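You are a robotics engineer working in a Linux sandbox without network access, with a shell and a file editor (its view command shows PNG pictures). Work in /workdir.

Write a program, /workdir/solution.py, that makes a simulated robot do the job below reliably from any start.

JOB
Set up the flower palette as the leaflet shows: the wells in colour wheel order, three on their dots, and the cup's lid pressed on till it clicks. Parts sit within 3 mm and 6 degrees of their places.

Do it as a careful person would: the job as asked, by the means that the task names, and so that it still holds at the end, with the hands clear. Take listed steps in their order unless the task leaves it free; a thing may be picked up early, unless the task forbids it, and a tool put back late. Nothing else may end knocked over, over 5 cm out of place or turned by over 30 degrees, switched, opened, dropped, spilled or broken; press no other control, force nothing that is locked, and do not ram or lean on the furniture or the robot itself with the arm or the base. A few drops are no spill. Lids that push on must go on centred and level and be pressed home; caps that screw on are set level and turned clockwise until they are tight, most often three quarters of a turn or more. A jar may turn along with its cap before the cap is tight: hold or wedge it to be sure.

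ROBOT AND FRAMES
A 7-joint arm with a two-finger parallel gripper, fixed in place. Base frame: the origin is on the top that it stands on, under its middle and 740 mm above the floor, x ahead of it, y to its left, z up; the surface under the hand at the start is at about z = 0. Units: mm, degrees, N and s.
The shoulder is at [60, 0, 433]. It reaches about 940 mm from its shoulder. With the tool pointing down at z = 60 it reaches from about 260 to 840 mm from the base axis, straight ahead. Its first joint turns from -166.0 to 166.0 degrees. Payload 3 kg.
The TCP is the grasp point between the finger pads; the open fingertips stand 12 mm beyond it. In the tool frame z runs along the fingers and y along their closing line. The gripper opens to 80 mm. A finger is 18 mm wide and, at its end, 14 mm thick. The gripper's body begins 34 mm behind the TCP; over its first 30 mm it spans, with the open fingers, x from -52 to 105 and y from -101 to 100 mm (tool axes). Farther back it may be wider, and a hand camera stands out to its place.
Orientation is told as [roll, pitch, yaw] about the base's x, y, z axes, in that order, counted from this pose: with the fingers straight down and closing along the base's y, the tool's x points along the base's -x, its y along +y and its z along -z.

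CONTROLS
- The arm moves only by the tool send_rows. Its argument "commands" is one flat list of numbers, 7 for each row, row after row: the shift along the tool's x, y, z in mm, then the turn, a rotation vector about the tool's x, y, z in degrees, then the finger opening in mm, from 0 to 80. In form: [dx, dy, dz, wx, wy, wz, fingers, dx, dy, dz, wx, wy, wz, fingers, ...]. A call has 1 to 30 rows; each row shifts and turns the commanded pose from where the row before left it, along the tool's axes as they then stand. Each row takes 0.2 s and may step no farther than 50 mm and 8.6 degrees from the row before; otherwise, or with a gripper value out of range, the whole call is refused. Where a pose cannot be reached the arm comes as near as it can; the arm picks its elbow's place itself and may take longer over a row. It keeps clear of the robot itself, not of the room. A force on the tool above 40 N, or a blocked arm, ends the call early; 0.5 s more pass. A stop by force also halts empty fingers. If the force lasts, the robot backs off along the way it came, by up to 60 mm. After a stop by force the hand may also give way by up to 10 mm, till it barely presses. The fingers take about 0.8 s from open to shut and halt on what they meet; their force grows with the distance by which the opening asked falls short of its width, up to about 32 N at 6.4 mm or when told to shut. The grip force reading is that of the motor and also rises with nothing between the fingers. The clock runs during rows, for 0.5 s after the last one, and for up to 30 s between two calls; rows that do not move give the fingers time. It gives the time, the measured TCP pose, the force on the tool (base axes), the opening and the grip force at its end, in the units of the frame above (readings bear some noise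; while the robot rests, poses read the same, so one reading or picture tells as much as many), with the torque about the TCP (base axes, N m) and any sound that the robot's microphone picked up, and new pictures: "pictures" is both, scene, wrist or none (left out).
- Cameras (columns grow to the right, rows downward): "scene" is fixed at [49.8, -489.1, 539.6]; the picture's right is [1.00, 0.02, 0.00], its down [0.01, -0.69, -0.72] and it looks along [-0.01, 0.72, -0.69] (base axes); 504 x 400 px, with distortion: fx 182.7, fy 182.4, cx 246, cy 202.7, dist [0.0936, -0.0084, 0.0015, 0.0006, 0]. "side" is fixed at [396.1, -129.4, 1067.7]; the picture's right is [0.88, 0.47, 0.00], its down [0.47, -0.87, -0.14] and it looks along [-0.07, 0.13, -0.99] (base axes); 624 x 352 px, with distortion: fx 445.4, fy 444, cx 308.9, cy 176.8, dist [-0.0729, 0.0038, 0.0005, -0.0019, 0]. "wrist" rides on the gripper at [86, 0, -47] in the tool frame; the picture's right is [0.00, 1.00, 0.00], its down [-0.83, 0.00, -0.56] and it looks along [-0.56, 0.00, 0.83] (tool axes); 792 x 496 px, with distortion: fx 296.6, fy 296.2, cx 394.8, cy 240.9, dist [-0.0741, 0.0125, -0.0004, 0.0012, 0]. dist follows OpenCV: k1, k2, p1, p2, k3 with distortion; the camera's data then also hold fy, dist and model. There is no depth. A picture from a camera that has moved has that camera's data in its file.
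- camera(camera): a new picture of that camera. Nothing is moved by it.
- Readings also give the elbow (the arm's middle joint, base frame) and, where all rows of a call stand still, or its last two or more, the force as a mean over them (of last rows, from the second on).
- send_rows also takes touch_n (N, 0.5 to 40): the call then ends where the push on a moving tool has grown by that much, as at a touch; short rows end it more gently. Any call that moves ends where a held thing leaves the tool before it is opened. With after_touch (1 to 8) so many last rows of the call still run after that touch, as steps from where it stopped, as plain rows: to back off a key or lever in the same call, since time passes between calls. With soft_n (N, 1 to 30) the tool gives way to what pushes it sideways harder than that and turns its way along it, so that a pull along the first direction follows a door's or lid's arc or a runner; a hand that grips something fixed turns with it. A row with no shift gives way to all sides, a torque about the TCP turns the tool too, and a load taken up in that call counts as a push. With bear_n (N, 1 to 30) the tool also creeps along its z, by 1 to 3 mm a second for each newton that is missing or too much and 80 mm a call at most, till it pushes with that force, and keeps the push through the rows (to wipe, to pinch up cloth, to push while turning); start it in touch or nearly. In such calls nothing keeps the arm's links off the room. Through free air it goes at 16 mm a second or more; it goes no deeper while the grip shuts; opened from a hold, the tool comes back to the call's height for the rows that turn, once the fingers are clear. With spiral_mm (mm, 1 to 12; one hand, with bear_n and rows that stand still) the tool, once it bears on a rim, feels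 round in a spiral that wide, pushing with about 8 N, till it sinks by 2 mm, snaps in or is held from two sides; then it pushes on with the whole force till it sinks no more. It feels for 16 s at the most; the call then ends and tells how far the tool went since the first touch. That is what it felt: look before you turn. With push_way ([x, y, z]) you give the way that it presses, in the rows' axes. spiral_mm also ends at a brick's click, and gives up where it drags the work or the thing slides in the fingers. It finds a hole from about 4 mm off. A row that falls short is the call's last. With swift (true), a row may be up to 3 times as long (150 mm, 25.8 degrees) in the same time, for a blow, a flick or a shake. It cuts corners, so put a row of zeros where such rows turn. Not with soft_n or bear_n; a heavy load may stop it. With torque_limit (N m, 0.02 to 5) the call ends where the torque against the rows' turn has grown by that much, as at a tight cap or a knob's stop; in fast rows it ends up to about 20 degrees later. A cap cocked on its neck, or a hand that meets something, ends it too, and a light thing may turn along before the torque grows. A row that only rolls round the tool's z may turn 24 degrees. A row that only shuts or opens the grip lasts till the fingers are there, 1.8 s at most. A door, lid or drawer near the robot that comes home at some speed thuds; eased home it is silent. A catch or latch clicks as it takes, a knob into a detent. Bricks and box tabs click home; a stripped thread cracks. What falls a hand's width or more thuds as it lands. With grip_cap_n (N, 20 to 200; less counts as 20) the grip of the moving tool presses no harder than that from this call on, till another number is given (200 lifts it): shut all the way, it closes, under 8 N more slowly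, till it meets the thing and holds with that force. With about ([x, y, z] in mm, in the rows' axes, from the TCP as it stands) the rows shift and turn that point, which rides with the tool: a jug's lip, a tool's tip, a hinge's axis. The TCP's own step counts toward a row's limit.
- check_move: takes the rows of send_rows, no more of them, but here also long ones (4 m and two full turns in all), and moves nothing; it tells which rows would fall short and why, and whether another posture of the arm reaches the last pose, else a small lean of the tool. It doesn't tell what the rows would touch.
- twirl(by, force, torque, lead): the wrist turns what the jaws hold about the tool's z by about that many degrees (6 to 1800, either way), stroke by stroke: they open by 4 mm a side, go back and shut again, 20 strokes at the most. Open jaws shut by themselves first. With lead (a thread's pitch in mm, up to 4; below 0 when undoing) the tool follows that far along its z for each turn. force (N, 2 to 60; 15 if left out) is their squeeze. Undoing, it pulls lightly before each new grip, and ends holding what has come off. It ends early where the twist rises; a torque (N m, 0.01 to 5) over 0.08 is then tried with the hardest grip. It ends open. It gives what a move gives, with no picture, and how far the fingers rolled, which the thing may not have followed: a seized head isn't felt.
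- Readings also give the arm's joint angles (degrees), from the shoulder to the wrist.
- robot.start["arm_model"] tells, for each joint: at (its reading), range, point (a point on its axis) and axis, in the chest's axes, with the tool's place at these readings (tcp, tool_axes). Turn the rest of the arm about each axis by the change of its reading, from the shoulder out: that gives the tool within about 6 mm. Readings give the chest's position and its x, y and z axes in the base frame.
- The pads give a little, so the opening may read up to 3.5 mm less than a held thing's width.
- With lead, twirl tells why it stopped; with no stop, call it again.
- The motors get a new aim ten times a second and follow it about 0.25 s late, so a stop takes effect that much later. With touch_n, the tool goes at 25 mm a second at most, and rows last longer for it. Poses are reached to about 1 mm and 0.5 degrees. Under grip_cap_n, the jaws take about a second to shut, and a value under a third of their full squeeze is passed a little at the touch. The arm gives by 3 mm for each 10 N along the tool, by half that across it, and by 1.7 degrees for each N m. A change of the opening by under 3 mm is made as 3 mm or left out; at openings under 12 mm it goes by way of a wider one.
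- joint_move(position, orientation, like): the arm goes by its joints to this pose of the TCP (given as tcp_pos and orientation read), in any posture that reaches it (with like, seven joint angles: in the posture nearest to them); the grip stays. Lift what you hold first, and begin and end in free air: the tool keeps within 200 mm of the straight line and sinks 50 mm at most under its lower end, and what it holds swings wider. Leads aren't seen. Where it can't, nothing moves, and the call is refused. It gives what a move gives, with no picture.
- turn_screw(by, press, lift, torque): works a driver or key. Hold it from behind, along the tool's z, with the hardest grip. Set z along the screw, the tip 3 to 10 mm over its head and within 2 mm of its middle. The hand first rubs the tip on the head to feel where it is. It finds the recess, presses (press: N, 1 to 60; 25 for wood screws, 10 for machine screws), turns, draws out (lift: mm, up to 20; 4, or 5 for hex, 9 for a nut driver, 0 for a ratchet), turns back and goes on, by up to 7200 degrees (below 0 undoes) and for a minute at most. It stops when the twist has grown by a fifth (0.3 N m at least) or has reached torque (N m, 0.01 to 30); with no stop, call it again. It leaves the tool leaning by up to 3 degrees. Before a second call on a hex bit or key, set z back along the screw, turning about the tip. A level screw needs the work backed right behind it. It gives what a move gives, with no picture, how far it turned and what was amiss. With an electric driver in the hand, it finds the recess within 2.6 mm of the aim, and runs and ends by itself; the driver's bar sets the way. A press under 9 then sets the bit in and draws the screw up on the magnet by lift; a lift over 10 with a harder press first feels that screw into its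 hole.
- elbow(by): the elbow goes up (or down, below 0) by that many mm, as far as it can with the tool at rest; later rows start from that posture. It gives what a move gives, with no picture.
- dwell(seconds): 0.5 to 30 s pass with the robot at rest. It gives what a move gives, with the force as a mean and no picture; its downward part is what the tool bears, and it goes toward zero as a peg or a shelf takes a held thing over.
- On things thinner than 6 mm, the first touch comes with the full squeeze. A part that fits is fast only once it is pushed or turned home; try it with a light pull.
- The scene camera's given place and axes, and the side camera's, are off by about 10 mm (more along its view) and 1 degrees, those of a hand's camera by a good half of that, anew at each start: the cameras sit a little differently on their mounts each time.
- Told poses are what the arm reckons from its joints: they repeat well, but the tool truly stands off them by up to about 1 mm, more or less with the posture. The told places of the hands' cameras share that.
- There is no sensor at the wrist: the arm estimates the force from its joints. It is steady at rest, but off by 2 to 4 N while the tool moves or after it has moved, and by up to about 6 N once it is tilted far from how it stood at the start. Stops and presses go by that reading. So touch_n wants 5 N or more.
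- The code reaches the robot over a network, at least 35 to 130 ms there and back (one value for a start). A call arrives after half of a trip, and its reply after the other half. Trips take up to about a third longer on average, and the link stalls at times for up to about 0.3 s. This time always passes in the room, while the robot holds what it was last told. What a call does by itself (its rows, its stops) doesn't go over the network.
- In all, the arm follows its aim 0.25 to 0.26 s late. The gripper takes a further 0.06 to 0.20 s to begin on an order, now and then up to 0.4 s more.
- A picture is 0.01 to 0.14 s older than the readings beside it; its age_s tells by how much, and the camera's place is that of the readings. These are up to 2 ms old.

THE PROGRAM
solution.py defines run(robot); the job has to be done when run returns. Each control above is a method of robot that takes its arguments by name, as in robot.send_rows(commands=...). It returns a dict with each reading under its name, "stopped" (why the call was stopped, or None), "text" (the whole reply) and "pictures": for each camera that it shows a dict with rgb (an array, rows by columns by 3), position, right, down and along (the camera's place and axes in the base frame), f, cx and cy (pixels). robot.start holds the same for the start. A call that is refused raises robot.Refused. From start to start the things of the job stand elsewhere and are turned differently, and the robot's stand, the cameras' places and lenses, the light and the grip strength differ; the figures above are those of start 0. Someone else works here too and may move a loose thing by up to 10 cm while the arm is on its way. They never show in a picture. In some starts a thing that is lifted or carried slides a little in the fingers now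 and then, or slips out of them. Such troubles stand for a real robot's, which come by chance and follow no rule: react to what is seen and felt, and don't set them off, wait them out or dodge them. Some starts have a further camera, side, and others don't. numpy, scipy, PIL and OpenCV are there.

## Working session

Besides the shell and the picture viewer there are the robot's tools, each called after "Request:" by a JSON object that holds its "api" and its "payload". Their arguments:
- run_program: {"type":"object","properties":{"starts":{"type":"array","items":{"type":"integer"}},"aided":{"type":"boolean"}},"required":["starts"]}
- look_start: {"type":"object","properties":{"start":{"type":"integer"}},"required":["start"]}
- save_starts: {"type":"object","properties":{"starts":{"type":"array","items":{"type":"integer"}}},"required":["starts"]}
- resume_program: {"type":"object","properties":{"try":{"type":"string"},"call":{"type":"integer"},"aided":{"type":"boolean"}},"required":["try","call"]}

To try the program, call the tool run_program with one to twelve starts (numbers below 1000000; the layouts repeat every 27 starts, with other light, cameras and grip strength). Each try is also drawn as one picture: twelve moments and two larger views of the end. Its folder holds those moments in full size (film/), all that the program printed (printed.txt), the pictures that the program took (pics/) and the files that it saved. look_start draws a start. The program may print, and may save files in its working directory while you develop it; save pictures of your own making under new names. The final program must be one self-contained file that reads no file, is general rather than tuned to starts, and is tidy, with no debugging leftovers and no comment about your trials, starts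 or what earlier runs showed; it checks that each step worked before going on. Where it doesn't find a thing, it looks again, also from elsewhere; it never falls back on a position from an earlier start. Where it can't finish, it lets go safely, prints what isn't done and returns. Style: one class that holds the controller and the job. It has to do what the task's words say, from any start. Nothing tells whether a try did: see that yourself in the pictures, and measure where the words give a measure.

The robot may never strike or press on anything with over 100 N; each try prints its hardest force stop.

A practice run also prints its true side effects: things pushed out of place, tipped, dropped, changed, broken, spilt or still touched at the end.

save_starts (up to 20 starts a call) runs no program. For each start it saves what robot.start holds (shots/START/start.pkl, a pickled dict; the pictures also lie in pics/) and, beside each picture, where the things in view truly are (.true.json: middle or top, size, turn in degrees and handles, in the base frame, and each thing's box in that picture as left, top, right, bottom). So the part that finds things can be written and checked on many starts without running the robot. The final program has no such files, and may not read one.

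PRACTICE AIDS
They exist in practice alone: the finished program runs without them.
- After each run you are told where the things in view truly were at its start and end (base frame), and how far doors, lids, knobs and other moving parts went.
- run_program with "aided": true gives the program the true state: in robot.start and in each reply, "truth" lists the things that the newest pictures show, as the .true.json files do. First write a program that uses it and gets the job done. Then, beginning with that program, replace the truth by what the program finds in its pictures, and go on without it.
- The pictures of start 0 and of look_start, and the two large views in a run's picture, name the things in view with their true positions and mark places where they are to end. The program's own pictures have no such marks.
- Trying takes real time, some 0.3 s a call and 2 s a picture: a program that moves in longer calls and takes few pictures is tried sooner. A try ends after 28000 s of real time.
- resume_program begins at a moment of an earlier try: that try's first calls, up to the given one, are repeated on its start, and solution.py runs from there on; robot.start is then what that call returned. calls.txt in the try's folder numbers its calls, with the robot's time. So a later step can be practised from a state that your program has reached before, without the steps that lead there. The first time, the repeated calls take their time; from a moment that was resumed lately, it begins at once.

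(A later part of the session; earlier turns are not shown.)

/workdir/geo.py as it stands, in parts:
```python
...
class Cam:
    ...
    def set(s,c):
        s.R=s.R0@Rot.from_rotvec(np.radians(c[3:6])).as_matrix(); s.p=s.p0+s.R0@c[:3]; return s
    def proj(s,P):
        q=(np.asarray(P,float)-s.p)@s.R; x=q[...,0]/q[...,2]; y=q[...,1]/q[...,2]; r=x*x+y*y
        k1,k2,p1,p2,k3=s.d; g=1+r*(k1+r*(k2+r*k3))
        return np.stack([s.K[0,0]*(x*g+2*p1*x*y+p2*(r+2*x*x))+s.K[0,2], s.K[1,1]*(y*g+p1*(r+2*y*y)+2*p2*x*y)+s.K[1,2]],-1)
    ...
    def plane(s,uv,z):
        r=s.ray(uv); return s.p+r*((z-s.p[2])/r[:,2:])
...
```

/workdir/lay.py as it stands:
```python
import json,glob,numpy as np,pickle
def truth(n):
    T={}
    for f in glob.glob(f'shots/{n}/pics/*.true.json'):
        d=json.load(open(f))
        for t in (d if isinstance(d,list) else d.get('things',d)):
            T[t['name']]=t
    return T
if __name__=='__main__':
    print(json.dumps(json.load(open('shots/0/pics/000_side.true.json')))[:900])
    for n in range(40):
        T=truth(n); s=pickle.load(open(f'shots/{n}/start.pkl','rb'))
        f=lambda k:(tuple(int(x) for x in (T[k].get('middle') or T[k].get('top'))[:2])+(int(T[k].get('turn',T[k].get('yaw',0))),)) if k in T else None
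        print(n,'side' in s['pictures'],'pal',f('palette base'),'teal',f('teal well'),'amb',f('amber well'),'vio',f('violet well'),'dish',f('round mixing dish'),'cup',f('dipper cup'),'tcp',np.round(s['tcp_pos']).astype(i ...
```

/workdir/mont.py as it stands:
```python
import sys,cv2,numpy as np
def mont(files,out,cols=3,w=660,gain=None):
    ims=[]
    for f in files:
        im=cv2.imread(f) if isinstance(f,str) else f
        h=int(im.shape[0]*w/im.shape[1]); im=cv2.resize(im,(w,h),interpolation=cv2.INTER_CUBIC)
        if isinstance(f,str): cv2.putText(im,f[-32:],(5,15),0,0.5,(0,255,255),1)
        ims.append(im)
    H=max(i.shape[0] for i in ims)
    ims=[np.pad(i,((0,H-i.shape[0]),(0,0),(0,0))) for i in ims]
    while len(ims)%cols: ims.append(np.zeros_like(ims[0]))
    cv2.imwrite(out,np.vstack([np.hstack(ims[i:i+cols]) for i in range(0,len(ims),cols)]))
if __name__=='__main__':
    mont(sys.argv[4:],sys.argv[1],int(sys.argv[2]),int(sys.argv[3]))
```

```bash
cd /workdir; python3 -c "
import pickle
s=pickle.load(open('shots/0/start.pkl','rb'))
for k,v in s.items():
    if k!='pictures': print(k,':',str(v)[:1800])
print(s['pictures']['wrist'].keys())
"
```

```text
stopped : None
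text : t: 0.0
tcp_pos: [349.7, 284.5, 249.6]
orientation: [0.0, 0.0, -0.1]
wrist_force: [0.0, 0.0, 0.0]
wrist_torque: [0.0, 0.0, 0.0]
grip_width: 79.9
grasp_force: 0.0
joint angles: [41.0, -3.8, 3.6, 155.1, 0.5, 28.7, 44.2]
elbow: [102.9, 43.9, 754.0]
chest position: [0.0, -0.0, 433.0]
chest axes: [[1.0, 0.0, 0.0], [0.0, 1.0, 0.0], [0.0, 0.0, 1.0]]
t : 0.0
tcp_pos : [349.7, 284.5, 249.6]
orientation : [0.0, 0.0, -0.1]
wrist_force : [0.0, 0.0, 0.0]
wrist_torque : [0.0, 0.0, 0.0]
grip_width : 79.9
grasp_force : 0.0
joint angles : [41.0, -3.8, 3.6, 155.1, 0.5, 28.7, 44.2]
elbow : [102.9, 43.9, 754.0]
chest position : [0.0, -0.0, 433.0]
chest axes : [[1.0, 0.0, 0.0], [0.0, 1.0, 0.0], [0.0, 0.0, 1.0]]
arm_model : {'at': [41.01, -3.81, 3.57, 155.13, 0.53, 28.66, 44.19], 'range': [[-164.0, 164.0], [-99.0, 99.0], [-164.0, 164.0], [6.0, 174.0], [-164.0, 164.0], [-33.0, 179.0], [-209.0, 119.0]], 'point': [[60.0, 0.0, 0.0], [60.0, 0.0, 0.0], [44.1, -13.8, 315.3], [102.8, 44.0, 320.8], [286.5, 223.2, 23.5], [286.5, 223.2, 23.5], [349.7, 284.5, -83.5]], 'axis': [[0.0, 0.0, 1.0], [-0.6562, 0.7546, 0.0], [-0.0502, -0.0436, 0.9978], [-0.7017, 0.7124, -0.0041], [0.3444, 0.3341, -0.8774], [-0.6959, 0.7182, 0.0003], [-0.0001, 0.0004, -1.0]], 'slides': [False, False, False, False, False, False, False], 'tcp': [349.6, 284.5, -183.5], 'tool_axes': [[-1.0, 0.0015, 0.0001], [0.0015, 1.0, 0.0004], [-0.0001, 0.0004, -1.0]]}
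dict_keys(['position', 'right', 'down', 'along', 'f', 'cx', 'cy', 'fy', 'dist', 'model', 'age_s', 'rgb'])
```

```bash
cd /workdir; sed -i "s/(T\[k\].get('middle') or T\[k\].get('top'))/T[k]['centre']/; s/print(json.dumps.*$/pass/" lay.py; python3 lay.py
```

```text
0 True pal (354, -47, -136) teal (113, -164, -137) amb (63, -219, -133) vio (13, -273, -123) dish (194, -269, 47) cup (85, -329, 47) tcp [350, 284, 250]
1 True pal (280, 320, -90) teal (216, 88, -95) amb (215, 14, -91) vio (214, -60, -81) dish (347, 65, 89) cup (305, -53, 89) tcp [22, 425, 240]
2 True pal (302, -131, -135) teal (67, -187, -143) amb (10, -235, -139) vio (-46, -284, -129) dish (135, -301, 41) cup (19, -347, 41) tcp [336, -376, 336]
3 True pal (354, -42, -135) teal (150, -158, -142) amb (95, -208, -138) vio (40, -258, -128) dish (222, -270, 42) cup (108, -320, 42) tcp [558, -48, 253]
4 True pal (280, 120, -90) teal (181, -106, -101) amb (172, -180, -97) vio (163, -253, -87) dish (308, -144, 83) cup (254, -256, 83) tcp [323, 363, 247]
5 True pal (363, -42, -136) teal (155, -151, -144) amb (98, -198, -140) vio (41, -245, -130) dish (222, -266, 40) cup (106, -310, 40) tcp [359, 370, 338]
6 True pal (388, -14, -134) teal (167, -113, -137) amb (117, -167, -133) vio (67, -222, -123) dish (248, -218, 47) cup (139, -277, 47) tcp [482, 62, 294]
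7 True pal (304, 119, -86) teal (221, -103, -112) amb (198, -174, -108) vio (175, -244, -98) dish (339, -164, 72) cup (264, -264, 72) tcp [182, 396, 324]
8 True pal (295, 25, -93) teal (210, -214, -108) amb (191, -286, -104) vio (173, -357, -94) dish (331, -268, 76) cup (263, -372, 76) tcp [242, 368, 349]
9 True pal (336, -106, -136) teal (115, -198, -148) amb (55, -242, -144) vio (-5, -285, -134) dish (174, -317, 36) cup (56, -354, 36) tcp [417, -71, 342]
10 True pal (291, 159, -91) teal (193, -49, -95) amb (191, -123, -91) vio (190, -197, -81) dish (324, -74, 89) cup (281, -191, 89) tcp [512, 160, 304]
11 True pal (297, -126, -130) teal (61, -214, -150) amb (0, -256, -146) vio (-61, -298, -136) dish (117, -335, 34) cup (-3, -369, 34) tcp [523, -203, 246]
12 True pal (361, -60, -133) teal (98, -164, -132) amb (52, -223, -128) vio (7, -281, -118) dish (188, -262, 52) cup (83, -331, 52) tcp [321, 308, 331]
13 True pal (404, -11, -133) teal (193, -111, -150) amb (131, -152, -146) vio (70, -193, -136) dish (248, -232, 34) cup (127, -264, 34) tcp [496, 250, 323]
14 True pal (302, 119, -95) teal (177, -154, -80) amb (195, -225, -76) vio (214, -297, -66) dish (309, -142, 104) cup (300, -267, 104) tcp [362, 372, 328]
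15 True pal (292, -114, -134) teal (45, -218, -139) amb (-7, -270, -135) vio (-60, -323, -125) dish (122, -327, 45) cup (10, -381, 45) tcp [471, -216, 290]
16 True pal (365, -67, -137) teal (114, -148, -134) amb (66, -205, -130) vio (19, -261, -120) dish (200, -249, 50) cup (94, -314, 50) tcp [440, -205, 333]
17 True pal (280, -126, -134) teal (28, -235, -127) amb (-12, -298, -123) vio (-51, -360, -113) dish (127, -325, 57) cup (29, -402, 57) tcp [351, -409, 332]
18 True pal (290, 122, -86) teal (165, -135, -85) amb (176, -208, -81) vio (188, -281, -71) dish (298, -137, 99) cup (276, -260, 99) tcp [494, -26, 313]
19 True pal (220, -194, -133) teal (-35, -269, -135) amb (-84, -325, -131) vio (-132, -381, -121) dish (50, -371, 49) cup (-58, -434, 49) tcp [515, 217, 293]
20 True pal (389, -7, -135) teal (193, -110, -139) amb (141, -162, -135) vio (88, -214, -125) dish (270, -218, 45) cup (158, -273, 45) tcp [438, 209, 326]
21 True pal (291, 320, -95) teal (179, 76, -93) amb (181, 2, -89) vio (183, -72, -79) dish (311, 58, 91) cup (274, -61, 91) tcp [129, 542, 298]
22 True pal (322, -78, -136) teal (74, -193, -136) amb (24, -248, -132) vio (-25, -303, -122) dish (156, -297, 48) cup (48, -358, 48) tcp [469, 24, 345]
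23 True pal (308, 23, -88) teal (161, -186, -94) amb (160, -260, -90) vio (160, -334, -80) dish (291, -209, 90) cup (251, -326, 90) tcp [508, 236, 256]
24 True pal (297, -121, -133) teal (77, -203, -138) amb (26, -257, -134) vio (-25, -310, -124) dish (157, -310, 46) cup (46, -367, 46) tcp [482, -53, 259]
25 True pal (293, 317, -90) teal (214, 108, -98) amb (209, 34, -94) vio (205, -40, -84) dish (343, 78, 86) cup (296, -37, 86) tcp [470, 122, 282]
26 True pal (283, -113, -135) teal (33, -205, -136) amb (-16, -260, -132) vio (-66, -315, -122) dish (116, -309, 48) cup (7, -370, 48) tcp [508, 235, 303]
27 True pal (354, -47, -136) teal (113, -164, -137) amb (63, -219, -133) vio (13, -273, -123) dish (194, -269, 47) cup (85, -329, 47) tcp [493, 170, 291]
28 True pal (280, 320, -90) teal (216, 88, -95) amb (215, 14, -91) vio (214, -60, -81) dish (347, 65, 89) cup (305, -53, 89) tcp [480, 288, 279]
29 True pal (302, -131, -135) teal (67, -187, -143) amb (10, -235, -139) vio (-46, -284, -129) dish (135, -301, 41) cup (19, -347, 41) tcp [421, -242, 240]
30 True pal (354, -42, -135) teal (150, -158, -142) amb (95, -208, -138) vio (40, -258, -128) dish (222, -270, 42) cup (108, -320, 42) tcp [485, -26, 264]
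31 True pal (280, 120, -90) teal (181, -106, -101) amb (172, -180, -97) vio (163, -253, -87) dish (308, -144, 83) cup (254, -256, 83) tcp [396, 280, 252]
32 True pal (363, -42, -136) teal (155, -151, -144) amb (98, -198, -140) vio (41, -245, -130) dish (222, -266, 40) cup (106, -310, 40) tcp [389, -300, 297]
33 True pal (388, -14, -134) teal (167, -113, -137) amb (117, -167, -133) vio (67, -222, -123) dish (248, -218, 47) cup (139, -277, 47) tcp [536, 39, 278]
34 True pal (304, 119, -86) teal (221, -103, -112) amb (198, -174, -108) vio (175, -244, -98) dish (339, -164, 72) cup (264, -264, 72) tcp [499, 252, 308]
35 True pal (295, 25, -93) teal (210, -214, -108) amb (191, -286, -104) vio (173, -357, -94) dish (331, -268, 76) cup (263, -372, 76) tcp [350, 258, 265]
36 True pal (336, -106, -136) teal (115, -198, -148) amb (55, -242, -144) vio (-5, -285, -134) dish (174, -317, 36) cup (56, -354, 36) tcp [483, 43, 268]
37 True pal (291, 159, -91) teal (193, -49, -95) amb (191, -123, -91) vio (190, -197, -81) dish (324, -74, 89) cup (281, -191, 89) tcp [464, 312, 296]
38 True pal (297, -126, -130) teal (61, -214, -150) amb (0, -256, -146) vio (-61, -298, -136) dish (117, -335, 34) cup (-3, -369, 34) tcp [467, 140, 298]
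39 True pal (361, -60, -133) teal (98, -164, -132) amb (52, -223, -128) vio (7, -281, -118) dish (188, -262, 52) cup (83, -331, 52) tcp [484, 36, 294]
```

```bash
cd /workdir; python3 mont.py pics/m1.png 2 900 shots/4/pics/000_side.png shots/21/pics/000_side.png shots/19/pics/000_side.png shots/10/pics/000_side.png
```

```text
(no output)
```

View /workdir/pics/m1.png

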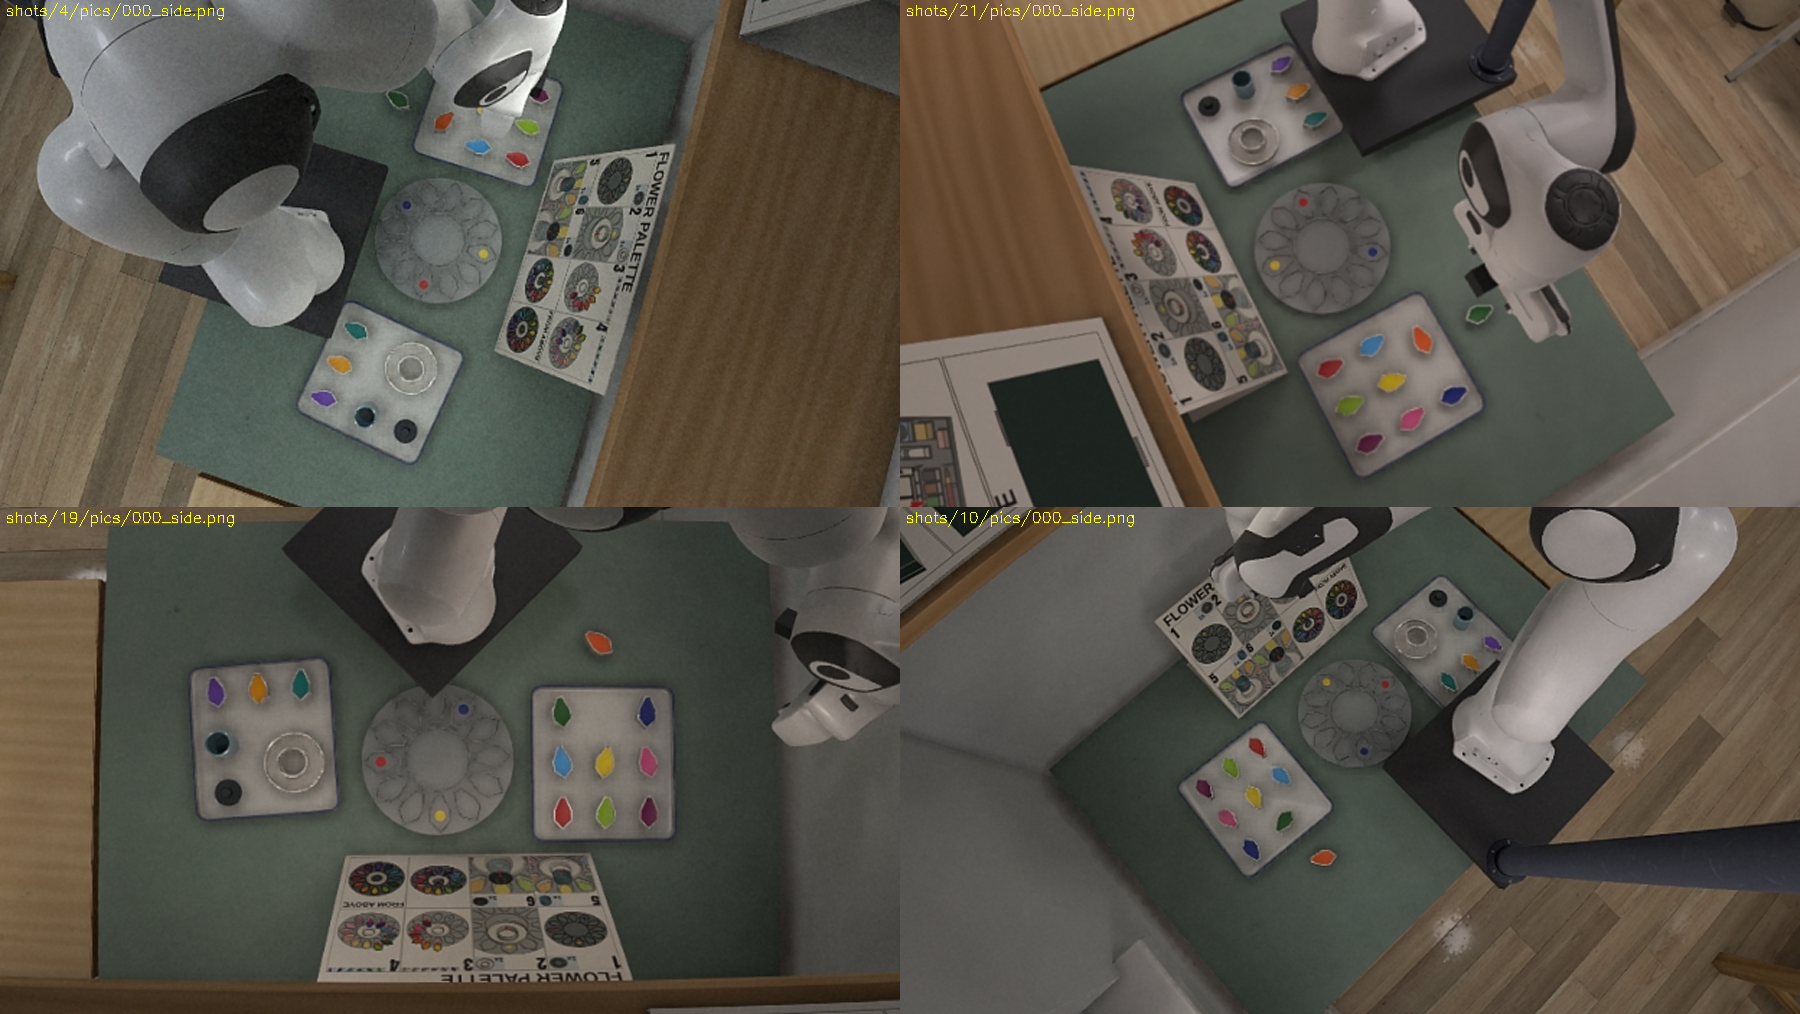

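```bash
cd /workdir; cat > t5.py <<'E'
from geo import *
import json
def cal(n,cam):
    c=Cam(f'shots/{n}/pics/000_{cam}'); T=json.load(open(f'shots/{n}/pics/000_{cam}.true.json'))['things']
    P=[];U=[]
    for t in T:
        if 'well' in t['name'] or 'lid' in t['name']:
            b=t['box']; P.append(t['centre']); U.append([(b[0]+b[2])/2,(b[1]+b[3])/2])
    P=np.array(P);U=np.array(U)
    r=least_squares(lambda x:np.r_[(c.set(x).proj(P)-U).ravel(),x[:3]/10,x[3:]/1],np.zeros(6),loss='soft_l1')
    c.set(r.x); return c,r
if __name__=='__main__':
  k=624/900
  for n,pts in {4:[(388,168),(333,338),(159,281)],21:[(1363-900,153),(1281-900,12),(1516-900,77)],19:[(432,697-507),(283,549-507),(582,547-507)],10:[(1384-900,770-507),(1503-900,887-507),(1613-900,771-507)]}.items():
    c,r=cal(n,'side'); print(n,r.x.round(1),np.abs(r.fun).mean().round(2))
    print(c.plane(np.array(pts)*k,100).round())
E
python3 t5.py
```

```text
Traceback (most recent call last):
  File "/workdir/t5.py", line 15, in <module>
    c,r=cal(n,'side'); print(n,r.x.round(1),np.abs(r.fun).mean().round(2))
        ~~~^^^^^^^^^^
  File "/workdir/t5.py", line 8, in cal
    b=t['box']; P.append(t['centre']); U.append([(b[0]+b[2])/2,(b[1]+b[3])/2])
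      ~^^^^^^^
KeyError: 'box'
```

```bash
cd /workdir; sed -i "s/if 'well' in t\['name'\] or 'lid' in t\['name'\]:/if 'box' in t and ('well' in t['name'] or 'lid' in t['name']):/" t5.py; python3 t5.py
```

```text
4 [ 0.7 -1.6 -1.8  0.1  0.6 -0.5] 0.32
[[ 150.  212.  100.]
 [ 156. -124.  100.]
 [-193. -127.  100.]]
21 [ 0.6 -0.3  1.  -0.2  0.3 -0. ] 0.26
[[ 150.  218.  100.]
 [ 145. -131.  100.]
 [-191.  216.  100.]]
19 [ 2.   1.2 -0.3 -0.5  0.  -0.2] 0.25
[[ 147. -132.  100.]
 [-195. -129.  100.]
 [ 146.  214.  100.]]
10 [ 2.9 -2.5  5.8  0.5 -0.  -0.3] 0.33
[[ 140.  221.  100.]
 [-190.  213.  100.]
 [-192. -130.  100.]]
```

```bash
cd /workdir; python3 mont.py pics/m1.png 2 936 shots/4/pics/000_side.png shots/31/pics/000_side.png shots/8/pics/000_side.png shots/35/pics/000_side.png; python3 -c "
import json
for n in (4,31,8,35): print(n,json.load(open(f'shots/{n}/pics/000_side.json'))['position'])"
```

```text
4 [324.9, -10.6, 1056.7]
31 [327.5, 298.7, 1400.4]
8 [436.9, 84.0, 1056.9]
35 [170.1, -258.2, 1053.6]
```

View /workdir/pics/m1.png

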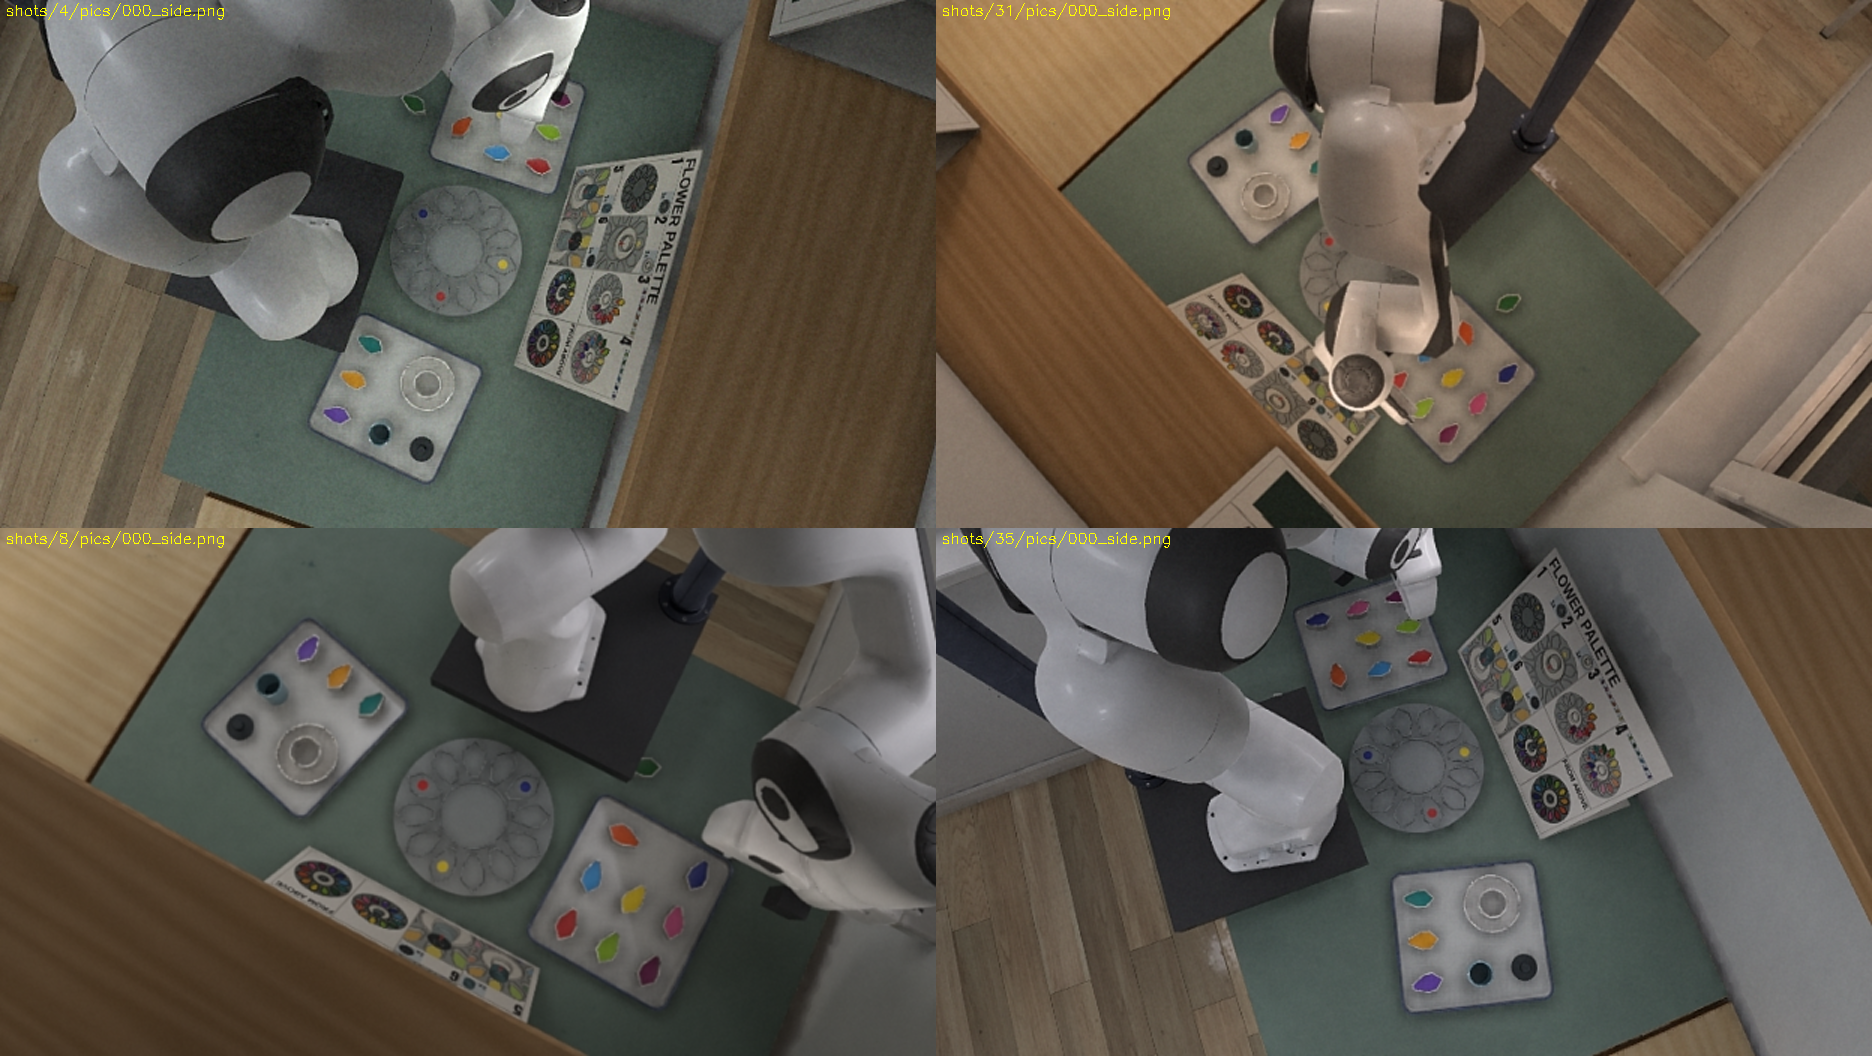

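```bash
cd /workdir; cat > t6.py <<'E'
from t5 import *
k=624/936
E={4:[(750,2),(607,526)],31:[(938-936,62),(1378-936,524)],8:[(2,738-528),(586,1052-528)],35:[(1713-936,530-528),(1870-936,918-528)]}
for a,b in ((4,31),(8,35)):
    for z in (500,600,650,700,750,800):
        print(z,[cal(n,'side')[0].plane(np.array(E[n])*k,z)[:,:2].round().tolist() for n in (a,b)])
E
python3 t6.py
```

```text
500 [[[536.0, 444.0], [537.0, -163.0]], [[521.0, -494.0], [515.0, 433.0]]]
600 [[[498.0, 363.0], [499.0, -136.0]], [[499.0, -406.0], [494.0, 418.0]]]
650 [[[479.0, 322.0], [480.0, -122.0]], [[489.0, -362.0], [484.0, 410.0]]]
700 [[[460.0, 282.0], [461.0, -108.0]], [[478.0, -318.0], [474.0, 403.0]]]
750 [[[441.0, 241.0], [442.0, -94.0]], [[467.0, -275.0], [463.0, 395.0]]]
800 [[[423.0, 201.0], [423.0, -80.0]], [[457.0, -231.0], [453.0, 388.0]]]
500 [[[500.0, -366.0], [494.0, 228.0]], [[674.0, 46.0], [612.0, -417.0]]]
600 [[[489.0, -285.0], [484.0, 202.0]], [[583.0, -9.0], [532.0, -389.0]]]
650 [[[483.0, -245.0], [479.0, 190.0]], [[537.0, -36.0], [491.0, -374.0]]]
700 [[[478.0, -205.0], [473.0, 177.0]], [[491.0, -64.0], [451.0, -360.0]]]
750 [[[472.0, -164.0], [468.0, 164.0]], [[446.0, -91.0], [411.0, -345.0]]]
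800 [[[466.0, -124.0], [463.0, 152.0]], [[400.0, -118.0], [371.0, -331.0]]]
```

```bash
cd /workdir
cat solution.py; ls runs/*; cut -c1-220 runs/007_start35/printed.txt | head -50
```

```text
import numpy as np, pickle
from scipy.spatial.transform import Rotation as Rot
R0=np.diag([-1.,1,-1])
def rot(o): return Rot.from_euler('xyz',o,degrees=True).as_matrix()@R0
class A:
    def __init__(s,robot): s.r=robot; s.last=robot.start; s.grip=80; s.n=0; s.log=[]
    def pose(s): return np.array(s.last['tcp_pos'],float),rot(s.last['orientation'])
    def rows(s,p,R,step=40,ang=8):
        p0,Ra=s.pose(); rv=Rot.from_matrix(Ra.T@R).as_rotvec()
        n=int(max(1,np.ceil(np.linalg.norm(p-p0)/step),np.ceil(np.degrees(np.linalg.norm(rv))/ang)))
        out=[];Rc=Ra
        for i in range(n):
            out+=list(Rc.T@(p-p0)/n)+list(np.degrees(rv/n))+[s.grip]; Rc=Rc@Rot.from_rotvec(rv/n).as_matrix()
        return [float(x) for x in out]
    def go(s,p,o,pics='none',**k):
        s.last=s.r.send_rows(commands=s.rows(np.array(p,float),rot(o) if np.ndim(o)==1 else o),pictures=pics,**k)
        s.show('GO %s'%np.round(p,1))
        s.log.append(s.last)
        return s.last
    def show(s,h):
        l=s.last; known=('t','tcp_pos','orientation','wrist_force','wrist_torque','grip_width','grasp_force','joint angles','elbow','joints allow','chest')
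        print(h,'t',l['t'],l['tcp_pos'],l['orientation'],'F',l['wrist_force'],'w',l['grip_width'],l['grasp_force'],'q',np.round(l['joint angles']).astype(int).tolist(),[x for x in l['text'].split('\n') if not x.startswith(known)] or '')
    def raw(s,rows,pics='none',**k):
        s.last=s.r.send_rows(commands=[float(x) for r in rows for x in r],pictures=pics,**k); s.show('RAW %s'%(rows[0],)); s.log.append(s.last)
    def fing(s,w,pics='none',**k):
        s.grip=w; s.raw([[0,0,0,0,0,0,w]],pics,**k)
    def save(s): pickle.dump(s.log,open('log.pkl','wb'))
def run(robot):
    a=A(robot)
    T={t['name']:t for t in robot.start['truth']}
    b=np.array(T['palette base']['centre']); by=T['palette base']['yaw']
    a.grip=0
    u=np.array([.707,.707,0]); p=b+152*u
    a.go([360,200,150],[0,0,45]); a.go([p[0],p[1],60],[0,0,45]); a.go([p[0],p[1],18],[0,0,45],'wrist',touch_n=8)
    for i in range(22):
        a.raw([[1.5,0,0,0,0,0,0],[0,0,0,0,0,0,0]])
        if np.hypot(*a.last['wrist_force'][:2])>25: break
    a.raw([[-10,0,0,0,0,0,0]],'both')
    print([(t['name'],t['centre'],t['yaw']) for t in a.last['truth'] if 'pal' in t['name']])
    a.go([p[0],p[1],80],[0,0,0]); a.go([445,330,80],[0,0,0]); a.go([445,330,18],[0,0,0],'wrist',touch_n=8)
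    for i in range(22):
        a.raw([[1.5,0,0,0,0,0,0],[0,0,0,0,0,0,0]])
        if np.hypot(*a.last['wrist_force'][:2])>25: break
    a.raw([[-10,0,0,0,0,0,0]],'both')
    a.raw([[0,0,-40,0,0,0,0]]*2,'both')
    a.save()
runs/002_start1:
pics

runs/004_start8:
calls.txt
film
film.png
log.pkl
pics
printed.txt
solution.py

runs/005_start35:
calls.txt
film
film.png
log.pkl
pics
printed.txt
solution.py

runs/006_start8:
calls.txt
film
film.png
log.pkl
pics
printed.txt
solution.py

runs/007_start35:
calls.txt
film
film.png
log.pkl
pics
printed.txt
solution.py
GO [360 200 150] t 1.8 [359.8, 200.3, 150.1] [0.2, 0.0, 45.3] F [0.3, -1.5, -1.3] w 0.0 18.9 q [33, 11, 1, 162, 1, 7, -12] 
GO [402.5 132.5  60. ] t 3.1 [402.4, 131.1, 59.1] [-0.3, 0.1, 44.7] F [-0.5, 0.1, -0.6] w 0.0 18.1 q [22, 32, -1, 154, -2, -6, -22] 
GO [402.5 132.5  18. ] t 5.4 [402.1, 132.7, 19.0] [0.1, -0.1, 45.2] F [-0.1, -1.0, 0.2] w 0.0 18.8 q [21, 41, -1, 150, -3, -11, -22] 
RAW [1.5, 0, 0, 0, 0, 0, 0] t 6.4 [400.9, 132.5, 19.1] [0.1, -0.1, 45.2] F [0.3, -0.5, -0.2] w 0.0 18.9 q [21, 41, -1, 150, -3, -11, -22] 
RAW [1.5, 0, 0, 0, 0, 0, 0] t 7.3 [400.4, 130.6, 19.1] [0.1, -0.1, 45.2] F [-0.9, -1.1, -0.5] w 0.0 18.6 q [21, 41, -1, 150, -3, -11, -22] 
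RAW [1.5, 0, 0, 0, 0, 0, 0] t 8.3 [399.2, 130.1, 18.9] [0.1, -0.1, 45.2] F [-0.1, -0.1, 0.4] w 0.0 18.6 q [21, 41, -1, 150, -3, -11, -22] 
RAW [1.5, 0, 0, 0, 0, 0, 0] t 9.3 [398.3, 128.7, 18.9] [0.1, -0.1, 45.2] F [0.1, -0.4, -0.7] w 0.0 18.6 q [21, 41, -1, 151, -3, -12, -22] 
RAW [1.5, 0, 0, 0, 0, 0, 0] t 10.3 [396.9, 127.3, 18.8] [0.1, -0.1, 45.2] F [-0.4, -0.5, -0.4] w 0.0 19.2 q [21, 41, -1, 151, -3, -12, -22] 
RAW [1.5, 0, 0, 0, 0, 0, 0] t 11.2 [396.1, 127.3, 18.8] [0.1, -0.1, 45.2] F [-0.1, -0.9, -0.3] w 0.0 18.9 q [21, 41, -1, 151, -3, -12, -22] 
RAW [1.5, 0, 0, 0, 0, 0, 0] t 12.2 [394.7, 125.9, 18.6] [0.1, -0.1, 45.2] F [-0.4, -0.8, 0.0] w 0.0 18.7 q [21, 41, -1, 151, -3, -12, -22] 
RAW [1.5, 0, 0, 0, 0, 0, 0] t 13.2 [393.9, 124.7, 18.7] [0.1, -0.1, 45.2] F [0.1, -0.8, 0.4] w 0.0 19.0 q [21, 41, -1, 151, -3, -12, -22] 
RAW [1.5, 0, 0, 0, 0, 0, 0] t 14.2 [393.3, 123.6, 18.7] [0.1, -0.1, 45.2] F [0.3, -0.9, 0.1] w 0.0 18.3 q [20, 41, -1, 152, -3, -12, -22] 
RAW [1.5, 0, 0, 0, 0, 0, 0] t 15.2 [393.2, 123.6, 18.7] [0.0, -0.4, 45.2] F [3.9, 2.4, -1.0] w 0.0 19.0 q [20, 41, -1, 152, -3, -13, -22] 
RAW [1.5, 0, 0, 0, 0, 0, 0] t 16.1 [393.0, 123.4, 18.8] [-0.1, -0.5, 45.1] F [5.2, 3.3, -1.5] w 0.0 18.8 q [20, 41, -1, 152, -3, -13, -22] 
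RAW [1.5, 0, 0, 0, 0, 0, 0] t 17.1 [391.3, 122.6, 19.2] [0.0, -0.5, 45.2] F [2.7, 5.1, -0.8] w 0.0 18.9 q [20, 41, -1, 152, -3, -13, -22] 
RAW [1.5, 0, 0, 0, 0, 0, 0] t 18.1 [390.5, 121.5, 19.2] [0.0, -0.5, 45.2] F [2.9, 5.1, -1.4] w 0.0 18.4 q [20, 41, -1, 152, -4, -14, -22] 
RAW [1.5, 0, 0, 0, 0, 0, 0] t 19.1 [389.0, 120.0, 19.3] [0.0, -0.5, 45.2] F [2.8, 5.0, -0.9] w 0.0 18.7 q [20, 41, -1, 153, -4, -14, -22] 
RAW [1.5, 0, 0, 0, 0, 0, 0] t 20.0 [388.1, 119.5, 19.7] [0.0, -0.5, 45.2] F [2.5, 5.1, 2.2] w 0.0 19.1 q [20, 41, -1, 153, -4, -14, -22] 
RAW [1.5, 0, 0, 0, 0, 0, 0] t 21.0 [387.7, 119.0, 19.6] [0.1, -0.6, 45.2] F [3.4, 6.0, 1.2] w 0.0 18.3 q [20, 41, -1, 153, -4, -14, -22] 
RAW [1.5, 0, 0, 0, 0, 0, 0] t 22.0 [386.8, 117.8, 19.7] [0.0, -0.6, 45.2] F [4.7, 6.3, 0.6] w 0.0 18.6 q [20, 41, -1, 153, -4, -14, -22] 
RAW [1.5, 0, 0, 0, 0, 0, 0] t 23.0 [386.0, 117.0, 19.6] [0.0, -0.6, 45.1] F [4.3, 6.6, 0.7] w 0.0 18.5 q [20, 41, -1, 153, -4, -14, -22] 
RAW [1.5, 0, 0, 0, 0, 0, 0] t 23.9 [384.3, 115.6, 19.7] [0.0, -0.6, 45.1] F [4.2, 5.4, 0.3] w 0.0 18.9 q [20, 41, -1, 153, -4, -15, -22] 
RAW [1.5, 0, 0, 0, 0, 0, 0] t 24.9 [383.5, 114.5, 19.7] [0.0, -0.6, 45.1] F [4.3, 6.7, 0.4] w 0.0 18.8 q [20, 41, -1, 154, -4, -15, -23] 
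RAW [1.5, 0, 0, 0, 0, 0, 0] t 25.9 [383.0, 113.3, 19.7] [0.0, -0.6, 45.1] F [4.8, 7.7, 0.5] w 0.0 18.7 q [20, 41, -1, 154, -4, -15, -23] 
RAW [1.5, 0, 0, 0, 0, 0, 0] t 26.9 [382.0, 112.1, 19.7] [0.0, -0.6, 45.1] F [5.0, 7.1, 0.5] w 0.0 18.7 q [19, 41, -1, 154, -4, -15, -23] 
RAW [-10, 0, 0, 0, 0, 0, 0] t 27.6 [385.7, 116.7, 19.0] [0.1, -0.1, 45.2] F [-0.1, -0.9, 0.0] w 0.0 18.7 q [20, 41, -1, 153, -4, -14, -22] 
[('palette base', [285.0, 13.0, 10.0], -93.0), ('palette leaflet', [560.0, 20.0, 133.0], -90.0)]
GO [402.5 132.5  80. ] t 29.5 [402.7, 132.1, 80.5] [0.1, -0.1, -0.3] F [-0.6, -0.4, -0.8] w 0.0 19.0 q [23, 28, 2, 155, 19, -3, 7] 
GO [445 330  80] t 31.3 [444.6, 330.6, 79.6] [-0.2, 0.1, 0.2] F [-0.4, -1.2, -0.2] w 0.0 18.4 q [51, 36, -8, 130, 18, 14, 27] 
GO [445 330  18] t 34.4 [444.9, 330.1, 17.5] [-0.1, 0.1, 0.2] F [-0.2, -0.8, 1.1] w 0.0 18.7 q [48, 46, -4, 125, 20, 9, 26] 
RAW [1.5, 0, 0, 0, 0, 0, 0] t 35.3 [444.6, 330.1, 17.8] [0.0, -0.1, 0.1] F [2.4, -0.1, 0.2] w 0.0 18.7 q [48, 46, -4, 126, 20, 9, 26] 
RAW [1.5, 0, 0, 0, 0, 0, 0] t 36.3 [442.8, 330.2, 17.8] [0.0, 0.0, 0.1] F [2.1, -2.3, 0.3] w 0.0 18.7 q [48, 46, -4, 126, 20, 9, 26] 
RAW [1.5, 0, 0, 0, 0, 0, 0] t 37.3 [441.4, 329.8, 18.2] [0.0, 0.0, 0.2] F [2.4, -1.0, 0.2] w 0.0 18.6 q [48, 46, -4, 126, 20, 8, 26] 
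RAW [1.5, 0, 0, 0, 0, 0, 0] t 38.3 [439.7, 329.7, 18.1] [0.0, 0.0, 0.2] F [1.3, -0.9, -0.3] w 0.0 19.0 q [48, 46, -4, 126, 20, 8, 26] 
RAW [1.5, 0, 0, 0, 0, 0, 0] t 39.2 [438.6, 330.0, 18.0] [0.0, 0.0, 0.1] F [3.6, -1.0, 0.1] w 0.0 18.6 q [48, 46, -4, 126, 20, 8, 26] 
RAW [1.5, 0, 0, 0, 0, 0, 0] t 40.2 [436.2, 330.2, 18.1] [0.0, 0.0, 0.2] F [1.2, -1.2, -0.2] w 0.0 18.8 q [48, 46, -4, 127, 20, 8, 26] 
RAW [1.5, 0, 0, 0, 0, 0, 0] t 41.2 [436.0, 330.1, 18.1] [0.0, 0.0, 0.2] F [2.8, -0.4, -1.1] w 0.0 18.6 q [48, 46, -4, 127, 20, 8, 26] 
RAW [1.5, 0, 0, 0, 0, 0, 0] t 42.2 [433.8, 330.2, 18.4] [0.0, 0.0, 0.2] F [3.4, -1.9, 2.1] w 0.0 18.8 q [49, 46, -4, 127, 20, 8, 26] 
RAW [1.5, 0, 0, 0, 0, 0, 0] t 43.1 [431.9, 329.3, 18.1] [0.0, 0.0, 0.2] F [1.6, -0.8, -0.1] w 0.0 18.9 q [49, 46, -4, 127, 20, 8, 26] 
RAW [1.5, 0, 0, 0, 0, 0, 0] t 44.1 [430.7, 330.1, 18.4] [0.0, 0.0, 0.2] F [1.8, -0.1, -0.1] w 0.0 18.6 q [49, 45, -4, 128, 20, 8, 26] 
RAW [1.5, 0, 0, 0, 0, 0, 0] t 45.1 [429.9, 330.1, 18.3] [0.0, -0.1, 0.2] F [2.3, -0.2, 0.7] w 0.0 19.0 q [49, 45, -4, 128, 20, 7, 26] 
RAW [1.5, 0, 0, 0, 0, 0, 0] t 46.1 [427.0, 330.3, 17.9] [0.0, 0.0, 0.2] F [0.9, 1.5, -1.6] w 0.0 18.8 q [49, 45, -4, 128, 20, 7, 26] 
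RAW [1.5, 0, 0, 0, 0, 0, 0] t 47.0 [426.9, 329.9, 18.0] [0.0, 0.0, 0.1] F [2.1, 0.5, -1.6] w 0.0 18.2 q [49, 45, -4, 128, 20, 7, 26] 
RAW [1.5, 0, 0, 0, 0, 0, 0] t 48.0 [425.5, 329.6, 18.4] [0.0, 0.0, 0.1] F [2.7, -0.1, 0.0] w 0.0 18.7 q [49, 45, -4, 128, 20, 7, 26] 
RAW [1.5, 0, 0, 0, 0, 0, 0] t 49.0 [423.4, 329.8, 18.2] [0.0, 0.0, 0.1] F [2.5, 0.3, 0.2] w 0.0 18.6 q [49, 45, -3, 128, 20, 7, 26] 
RAW [1.5, 0, 0, 0, 0, 0, 0] t 50.0 [422.1, 330.0, 18.3] [0.0, 0.0, 0.1] F [2.5, 0.5, 0.3] w 0.0 19.4 q [49, 45, -3, 129, 20, 7, 27] 
RAW [1.5, 0, 0, 0, 0, 0, 0] t 51.0 [420.9, 329.8, 17.9] [0.0, 0.0, 0.1] F [3.2, 0.0, 0.3] w 0.0 19.0 q [49, 45, -3, 129, 20, 6, 27] 
RAW [1.5, 0, 0, 0, 0, 0, 0] t 51.9 [418.3, 329.5, 17.9] [-0.1, 0.0, 0.1] F [3.3, -0.1, 0.1] w 0.0 18.5 q [49, 45, -3, 129, 20, 6, 27] 
RAW [1.5, 0, 0, 0, 0, 0, 0] t 52.9 [417.8, 329.6, 18.0] [-0.1, 0.0, 0.1] F [3.7, -0.5, 0.5] w 0.0 19.0 q [50, 45, -3, 129, 20, 6, 27] 
RAW [1.5, 0, 0, 0, 0, 0, 0] t 53.9 [416.7, 329.9, 18.2] [-0.1, 0.0, 0.1] F [3.1, -0.7, 1.0] w 0.0 18.4 q [50, 45, -3, 129, 21, 6, 27] 
```

```bash
cd /workdir; cat > kin.py <<'E'
import numpy as np
from scipy.spatial.transform import Rotation as Rot
DH=[(0,333,0),(0,0,-90),(0,316,90),(82.5,0,90),(-82.5,384,-90),(0,0,90),(88,0,90)]
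FOOT=np.array([60.,0,100]); SH=FOOT+[0,0,333]
SIGN=np.array([1,1,1,-1,1,-1,1.]); ZERO=np.array([0,0,0,0,0,180,45.])
RANGE=np.array([[-164,164],[-99,99],[-164,164],[6,174],[-164,164],[-33,179],[-209,119.]])
def link(i,th):
    a,d,al=DH[i]; c,s=np.cos(th),np.sin(th); ca,sa=np.cos(np.radians(al)),np.sin(np.radians(al)); o=np.zeros_like(c)
    R=np.stack([c,-s,o,s*ca,c*ca,o-sa,s*sa,c*sa,o+ca],-1).reshape(c.shape+(3,3))
    return R,np.array([a,-sa*d,ca*d])
def frames(q):
    th=np.radians(np.atleast_2d(q)*SIGN+ZERO); R=np.broadcast_to(np.eye(3),(len(th),3,3)); p=np.broadcast_to(FOOT,(len(th),3)); out=[]
    for i in range(7):
        Ri,ti=link(i,th[:,i]); p=p+R@ti; R=R@Ri; out.append((R,p))
    return out
HAND=Rot.from_euler('z',135,degrees=True).as_matrix()
def fk(q):
    R,p=frames(q)[-1]; return p+207*R[:,:,2],R@HAND
def ik(p,R,q7=np.arange(-205,116,4.)):
    R7=R@HAND.T; p7=p-207*R7[:,2]
    L,t=link(6,np.radians(q7+45)); R6=R7@L.transpose(0,2,1); p6=p7-R6@t
    v=np.einsum('nji,nj->ni',R6,SH-p6); n=np.linalg.norm(v,axis=1)
    A,B=np.hypot(316,82.5),np.hypot(384,82.5)
    with np.errstate(invalid='ignore'):
        t4=np.arccos((A*A+B*B-n*n)/(2*A*B))+np.arctan2(316,82.5)+np.arctan2(384,82.5)-2*np.pi
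        t4=np.arccos((A*A+B*B-n*n)/(2*A*B))-np.arctan2(316,82.5)-np.arctan2(384,82.5)
        L4,e4=link(3,t4); u=np.einsum('nji,j->ni',L4,np.array([-82.5,0,-316]))-np.array([-82.5,384,0])
        rho=np.hypot(v[:,0],v[:,1]); s=np.arcsin(u[:,1]/rho); ph=np.arctan2(v[:,1],v[:,0])
    out=[]
    for t6 in (s-ph,np.pi-s-ph):
        L6,_=link(5,t6); w=np.einsum('nij,nj->ni',L6,v)
        t5=np.arctan2(-w[:,1]*np.sign(u[:,0]),w[:,0]*np.sign(u[:,0]))
        L5,_=link(4,t5); R3=R6@(L4@L5@L6).transpose(0,2,1)
        for sg in (1,-1):
            t2=sg*np.arccos(np.clip(R3[:,2,2],-1,1)); t1=np.arctan2(sg*R3[:,1,2],sg*R3[:,0,2]); t3=np.arctan2(sg*R3[:,2,1],-sg*R3[:,2,0])
            q=(np.degrees(np.stack([t1,t2,t3,t4,t5,t6,np.radians(q7+45)],1))-ZERO)*SIGN
            q[:,5]=(q[:,5]+90)%360-90; out.append(q)
    q=np.concatenate(out)
    return q[np.all((q>RANGE[:,0])&(q<RANGE[:,1]),1)]
if __name__=='__main__':
    import pickle,time
    for n in range(0,40,8):
        s=pickle.load(open(f'shots/{n}/start.pkl','rb')); q=np.array(s['arm_model']['at']); p,R=fk(q)
        print(p.round(1),s['tcp_pos'],np.abs(R[0]-np.array(s['arm_model']['tool_axes'])).max().round(4))
        t=time.time();Q=ik(p[0],R[0]); t=time.time()-t; P,RR=fk(Q); print(len(Q),np.abs(P-p).max(),np.abs(RR-R).max(),t, ik(p[0],R[0],q[6:]).round(1),q)
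E
python3 kin.py
```

```text
[[349.6 284.6 249.5]] [349.7, 284.5, 249.6] 0.0001Traceback (most recent call last):
  File "/workdir/kin.py", line 45, in <module>
    t=time.time();Q=ik(p[0],R[0]); t=time.time()-t; P,RR=fk(Q); print(len(Q),np.abs(P-p).max(),np.abs(RR-R).max(),t, ik(p[0],R[0],q[6:]).round(1),q)
                                                                             ~~~~~~~~~~~~~~~^^
    return umr_maximum(a, axis, None, out, keepdims, initial, where)
ValueError: zero-size array to reduction operation maximum which has no identity
```

```bash
cd /workdir; sed -i '/t4=np.arccos((A\*A+B\*B-n\*n)\/(2\*A\*B))-np.arctan2/d' kin.py; python3 kin.py
```

```text
[[349.6 284.6 249.5]] [349.7, 284.5, 249.6] 0.0001
49 5.115907697472721e-13 1.077039661883522e-15 0.0006253719329833984 [[ 41.   -3.8   3.6 155.1   0.5  28.7  44.2]] [ 41.01  -3.81   3.57 155.13   0.53  28.66  44.19]
[[241.7 367.7 348.8]] [241.7, 367.9, 348.8] 0.0012
44 4.547473508864641e-13 7.92795733575713e-16 0.00038743019104003906 [[ 62.3 -17.1   1.4 150.4   0.5  46.6  63.2]] [ 62.29 -17.07   1.44 150.4    0.55  46.64  63.15]
[[ 439.7 -204.8  332.8]] [439.5, -204.8, 332.8] 0.0009
50 5.115907697472721e-13 7.434272652779433e-16 0.00037407875061035156 [[-160.1   17.2  131.2  147.1  -18.    45.9  -14.9]
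 [  19.9  -17.2  -48.8  147.1  -18.    45.9  -14.9]] [ 19.85 -17.16 -48.83 147.07 -18.04  45.89 -14.92]
[[482.1 -53.2 258.8]] [482.0, -53.3, 258.6] 0.0009
52 1.7621459846850485e-12 3.9258960665700116e-15 0.00036978721618652344 [[-141.     3.6  133.1  151.4   -5.1   31.2   -3.5]
 [  39.    -3.6  -46.9  151.4   -5.1   31.2   -3.5]] [ 39.    -3.58 -46.93 151.38  -5.07  31.19  -3.54]
[[ 389.1 -300.4  296.8]] [389.1, -300.4, 296.8] 0.0001
50 7.389644451905042e-13 1.824739361347416e-15 0.0003795623779296875 [[-4.150e+01 -4.900e+00 -9.000e-01  1.467e+02 -1.000e-01  3.810e+01
  -4.230e+01]] [-4.1520e+01 -4.8500e+00 -8.8000e-01  1.4671e+02 -1.3000e-01  3.8130e+01
 -4.2300e+01]
```

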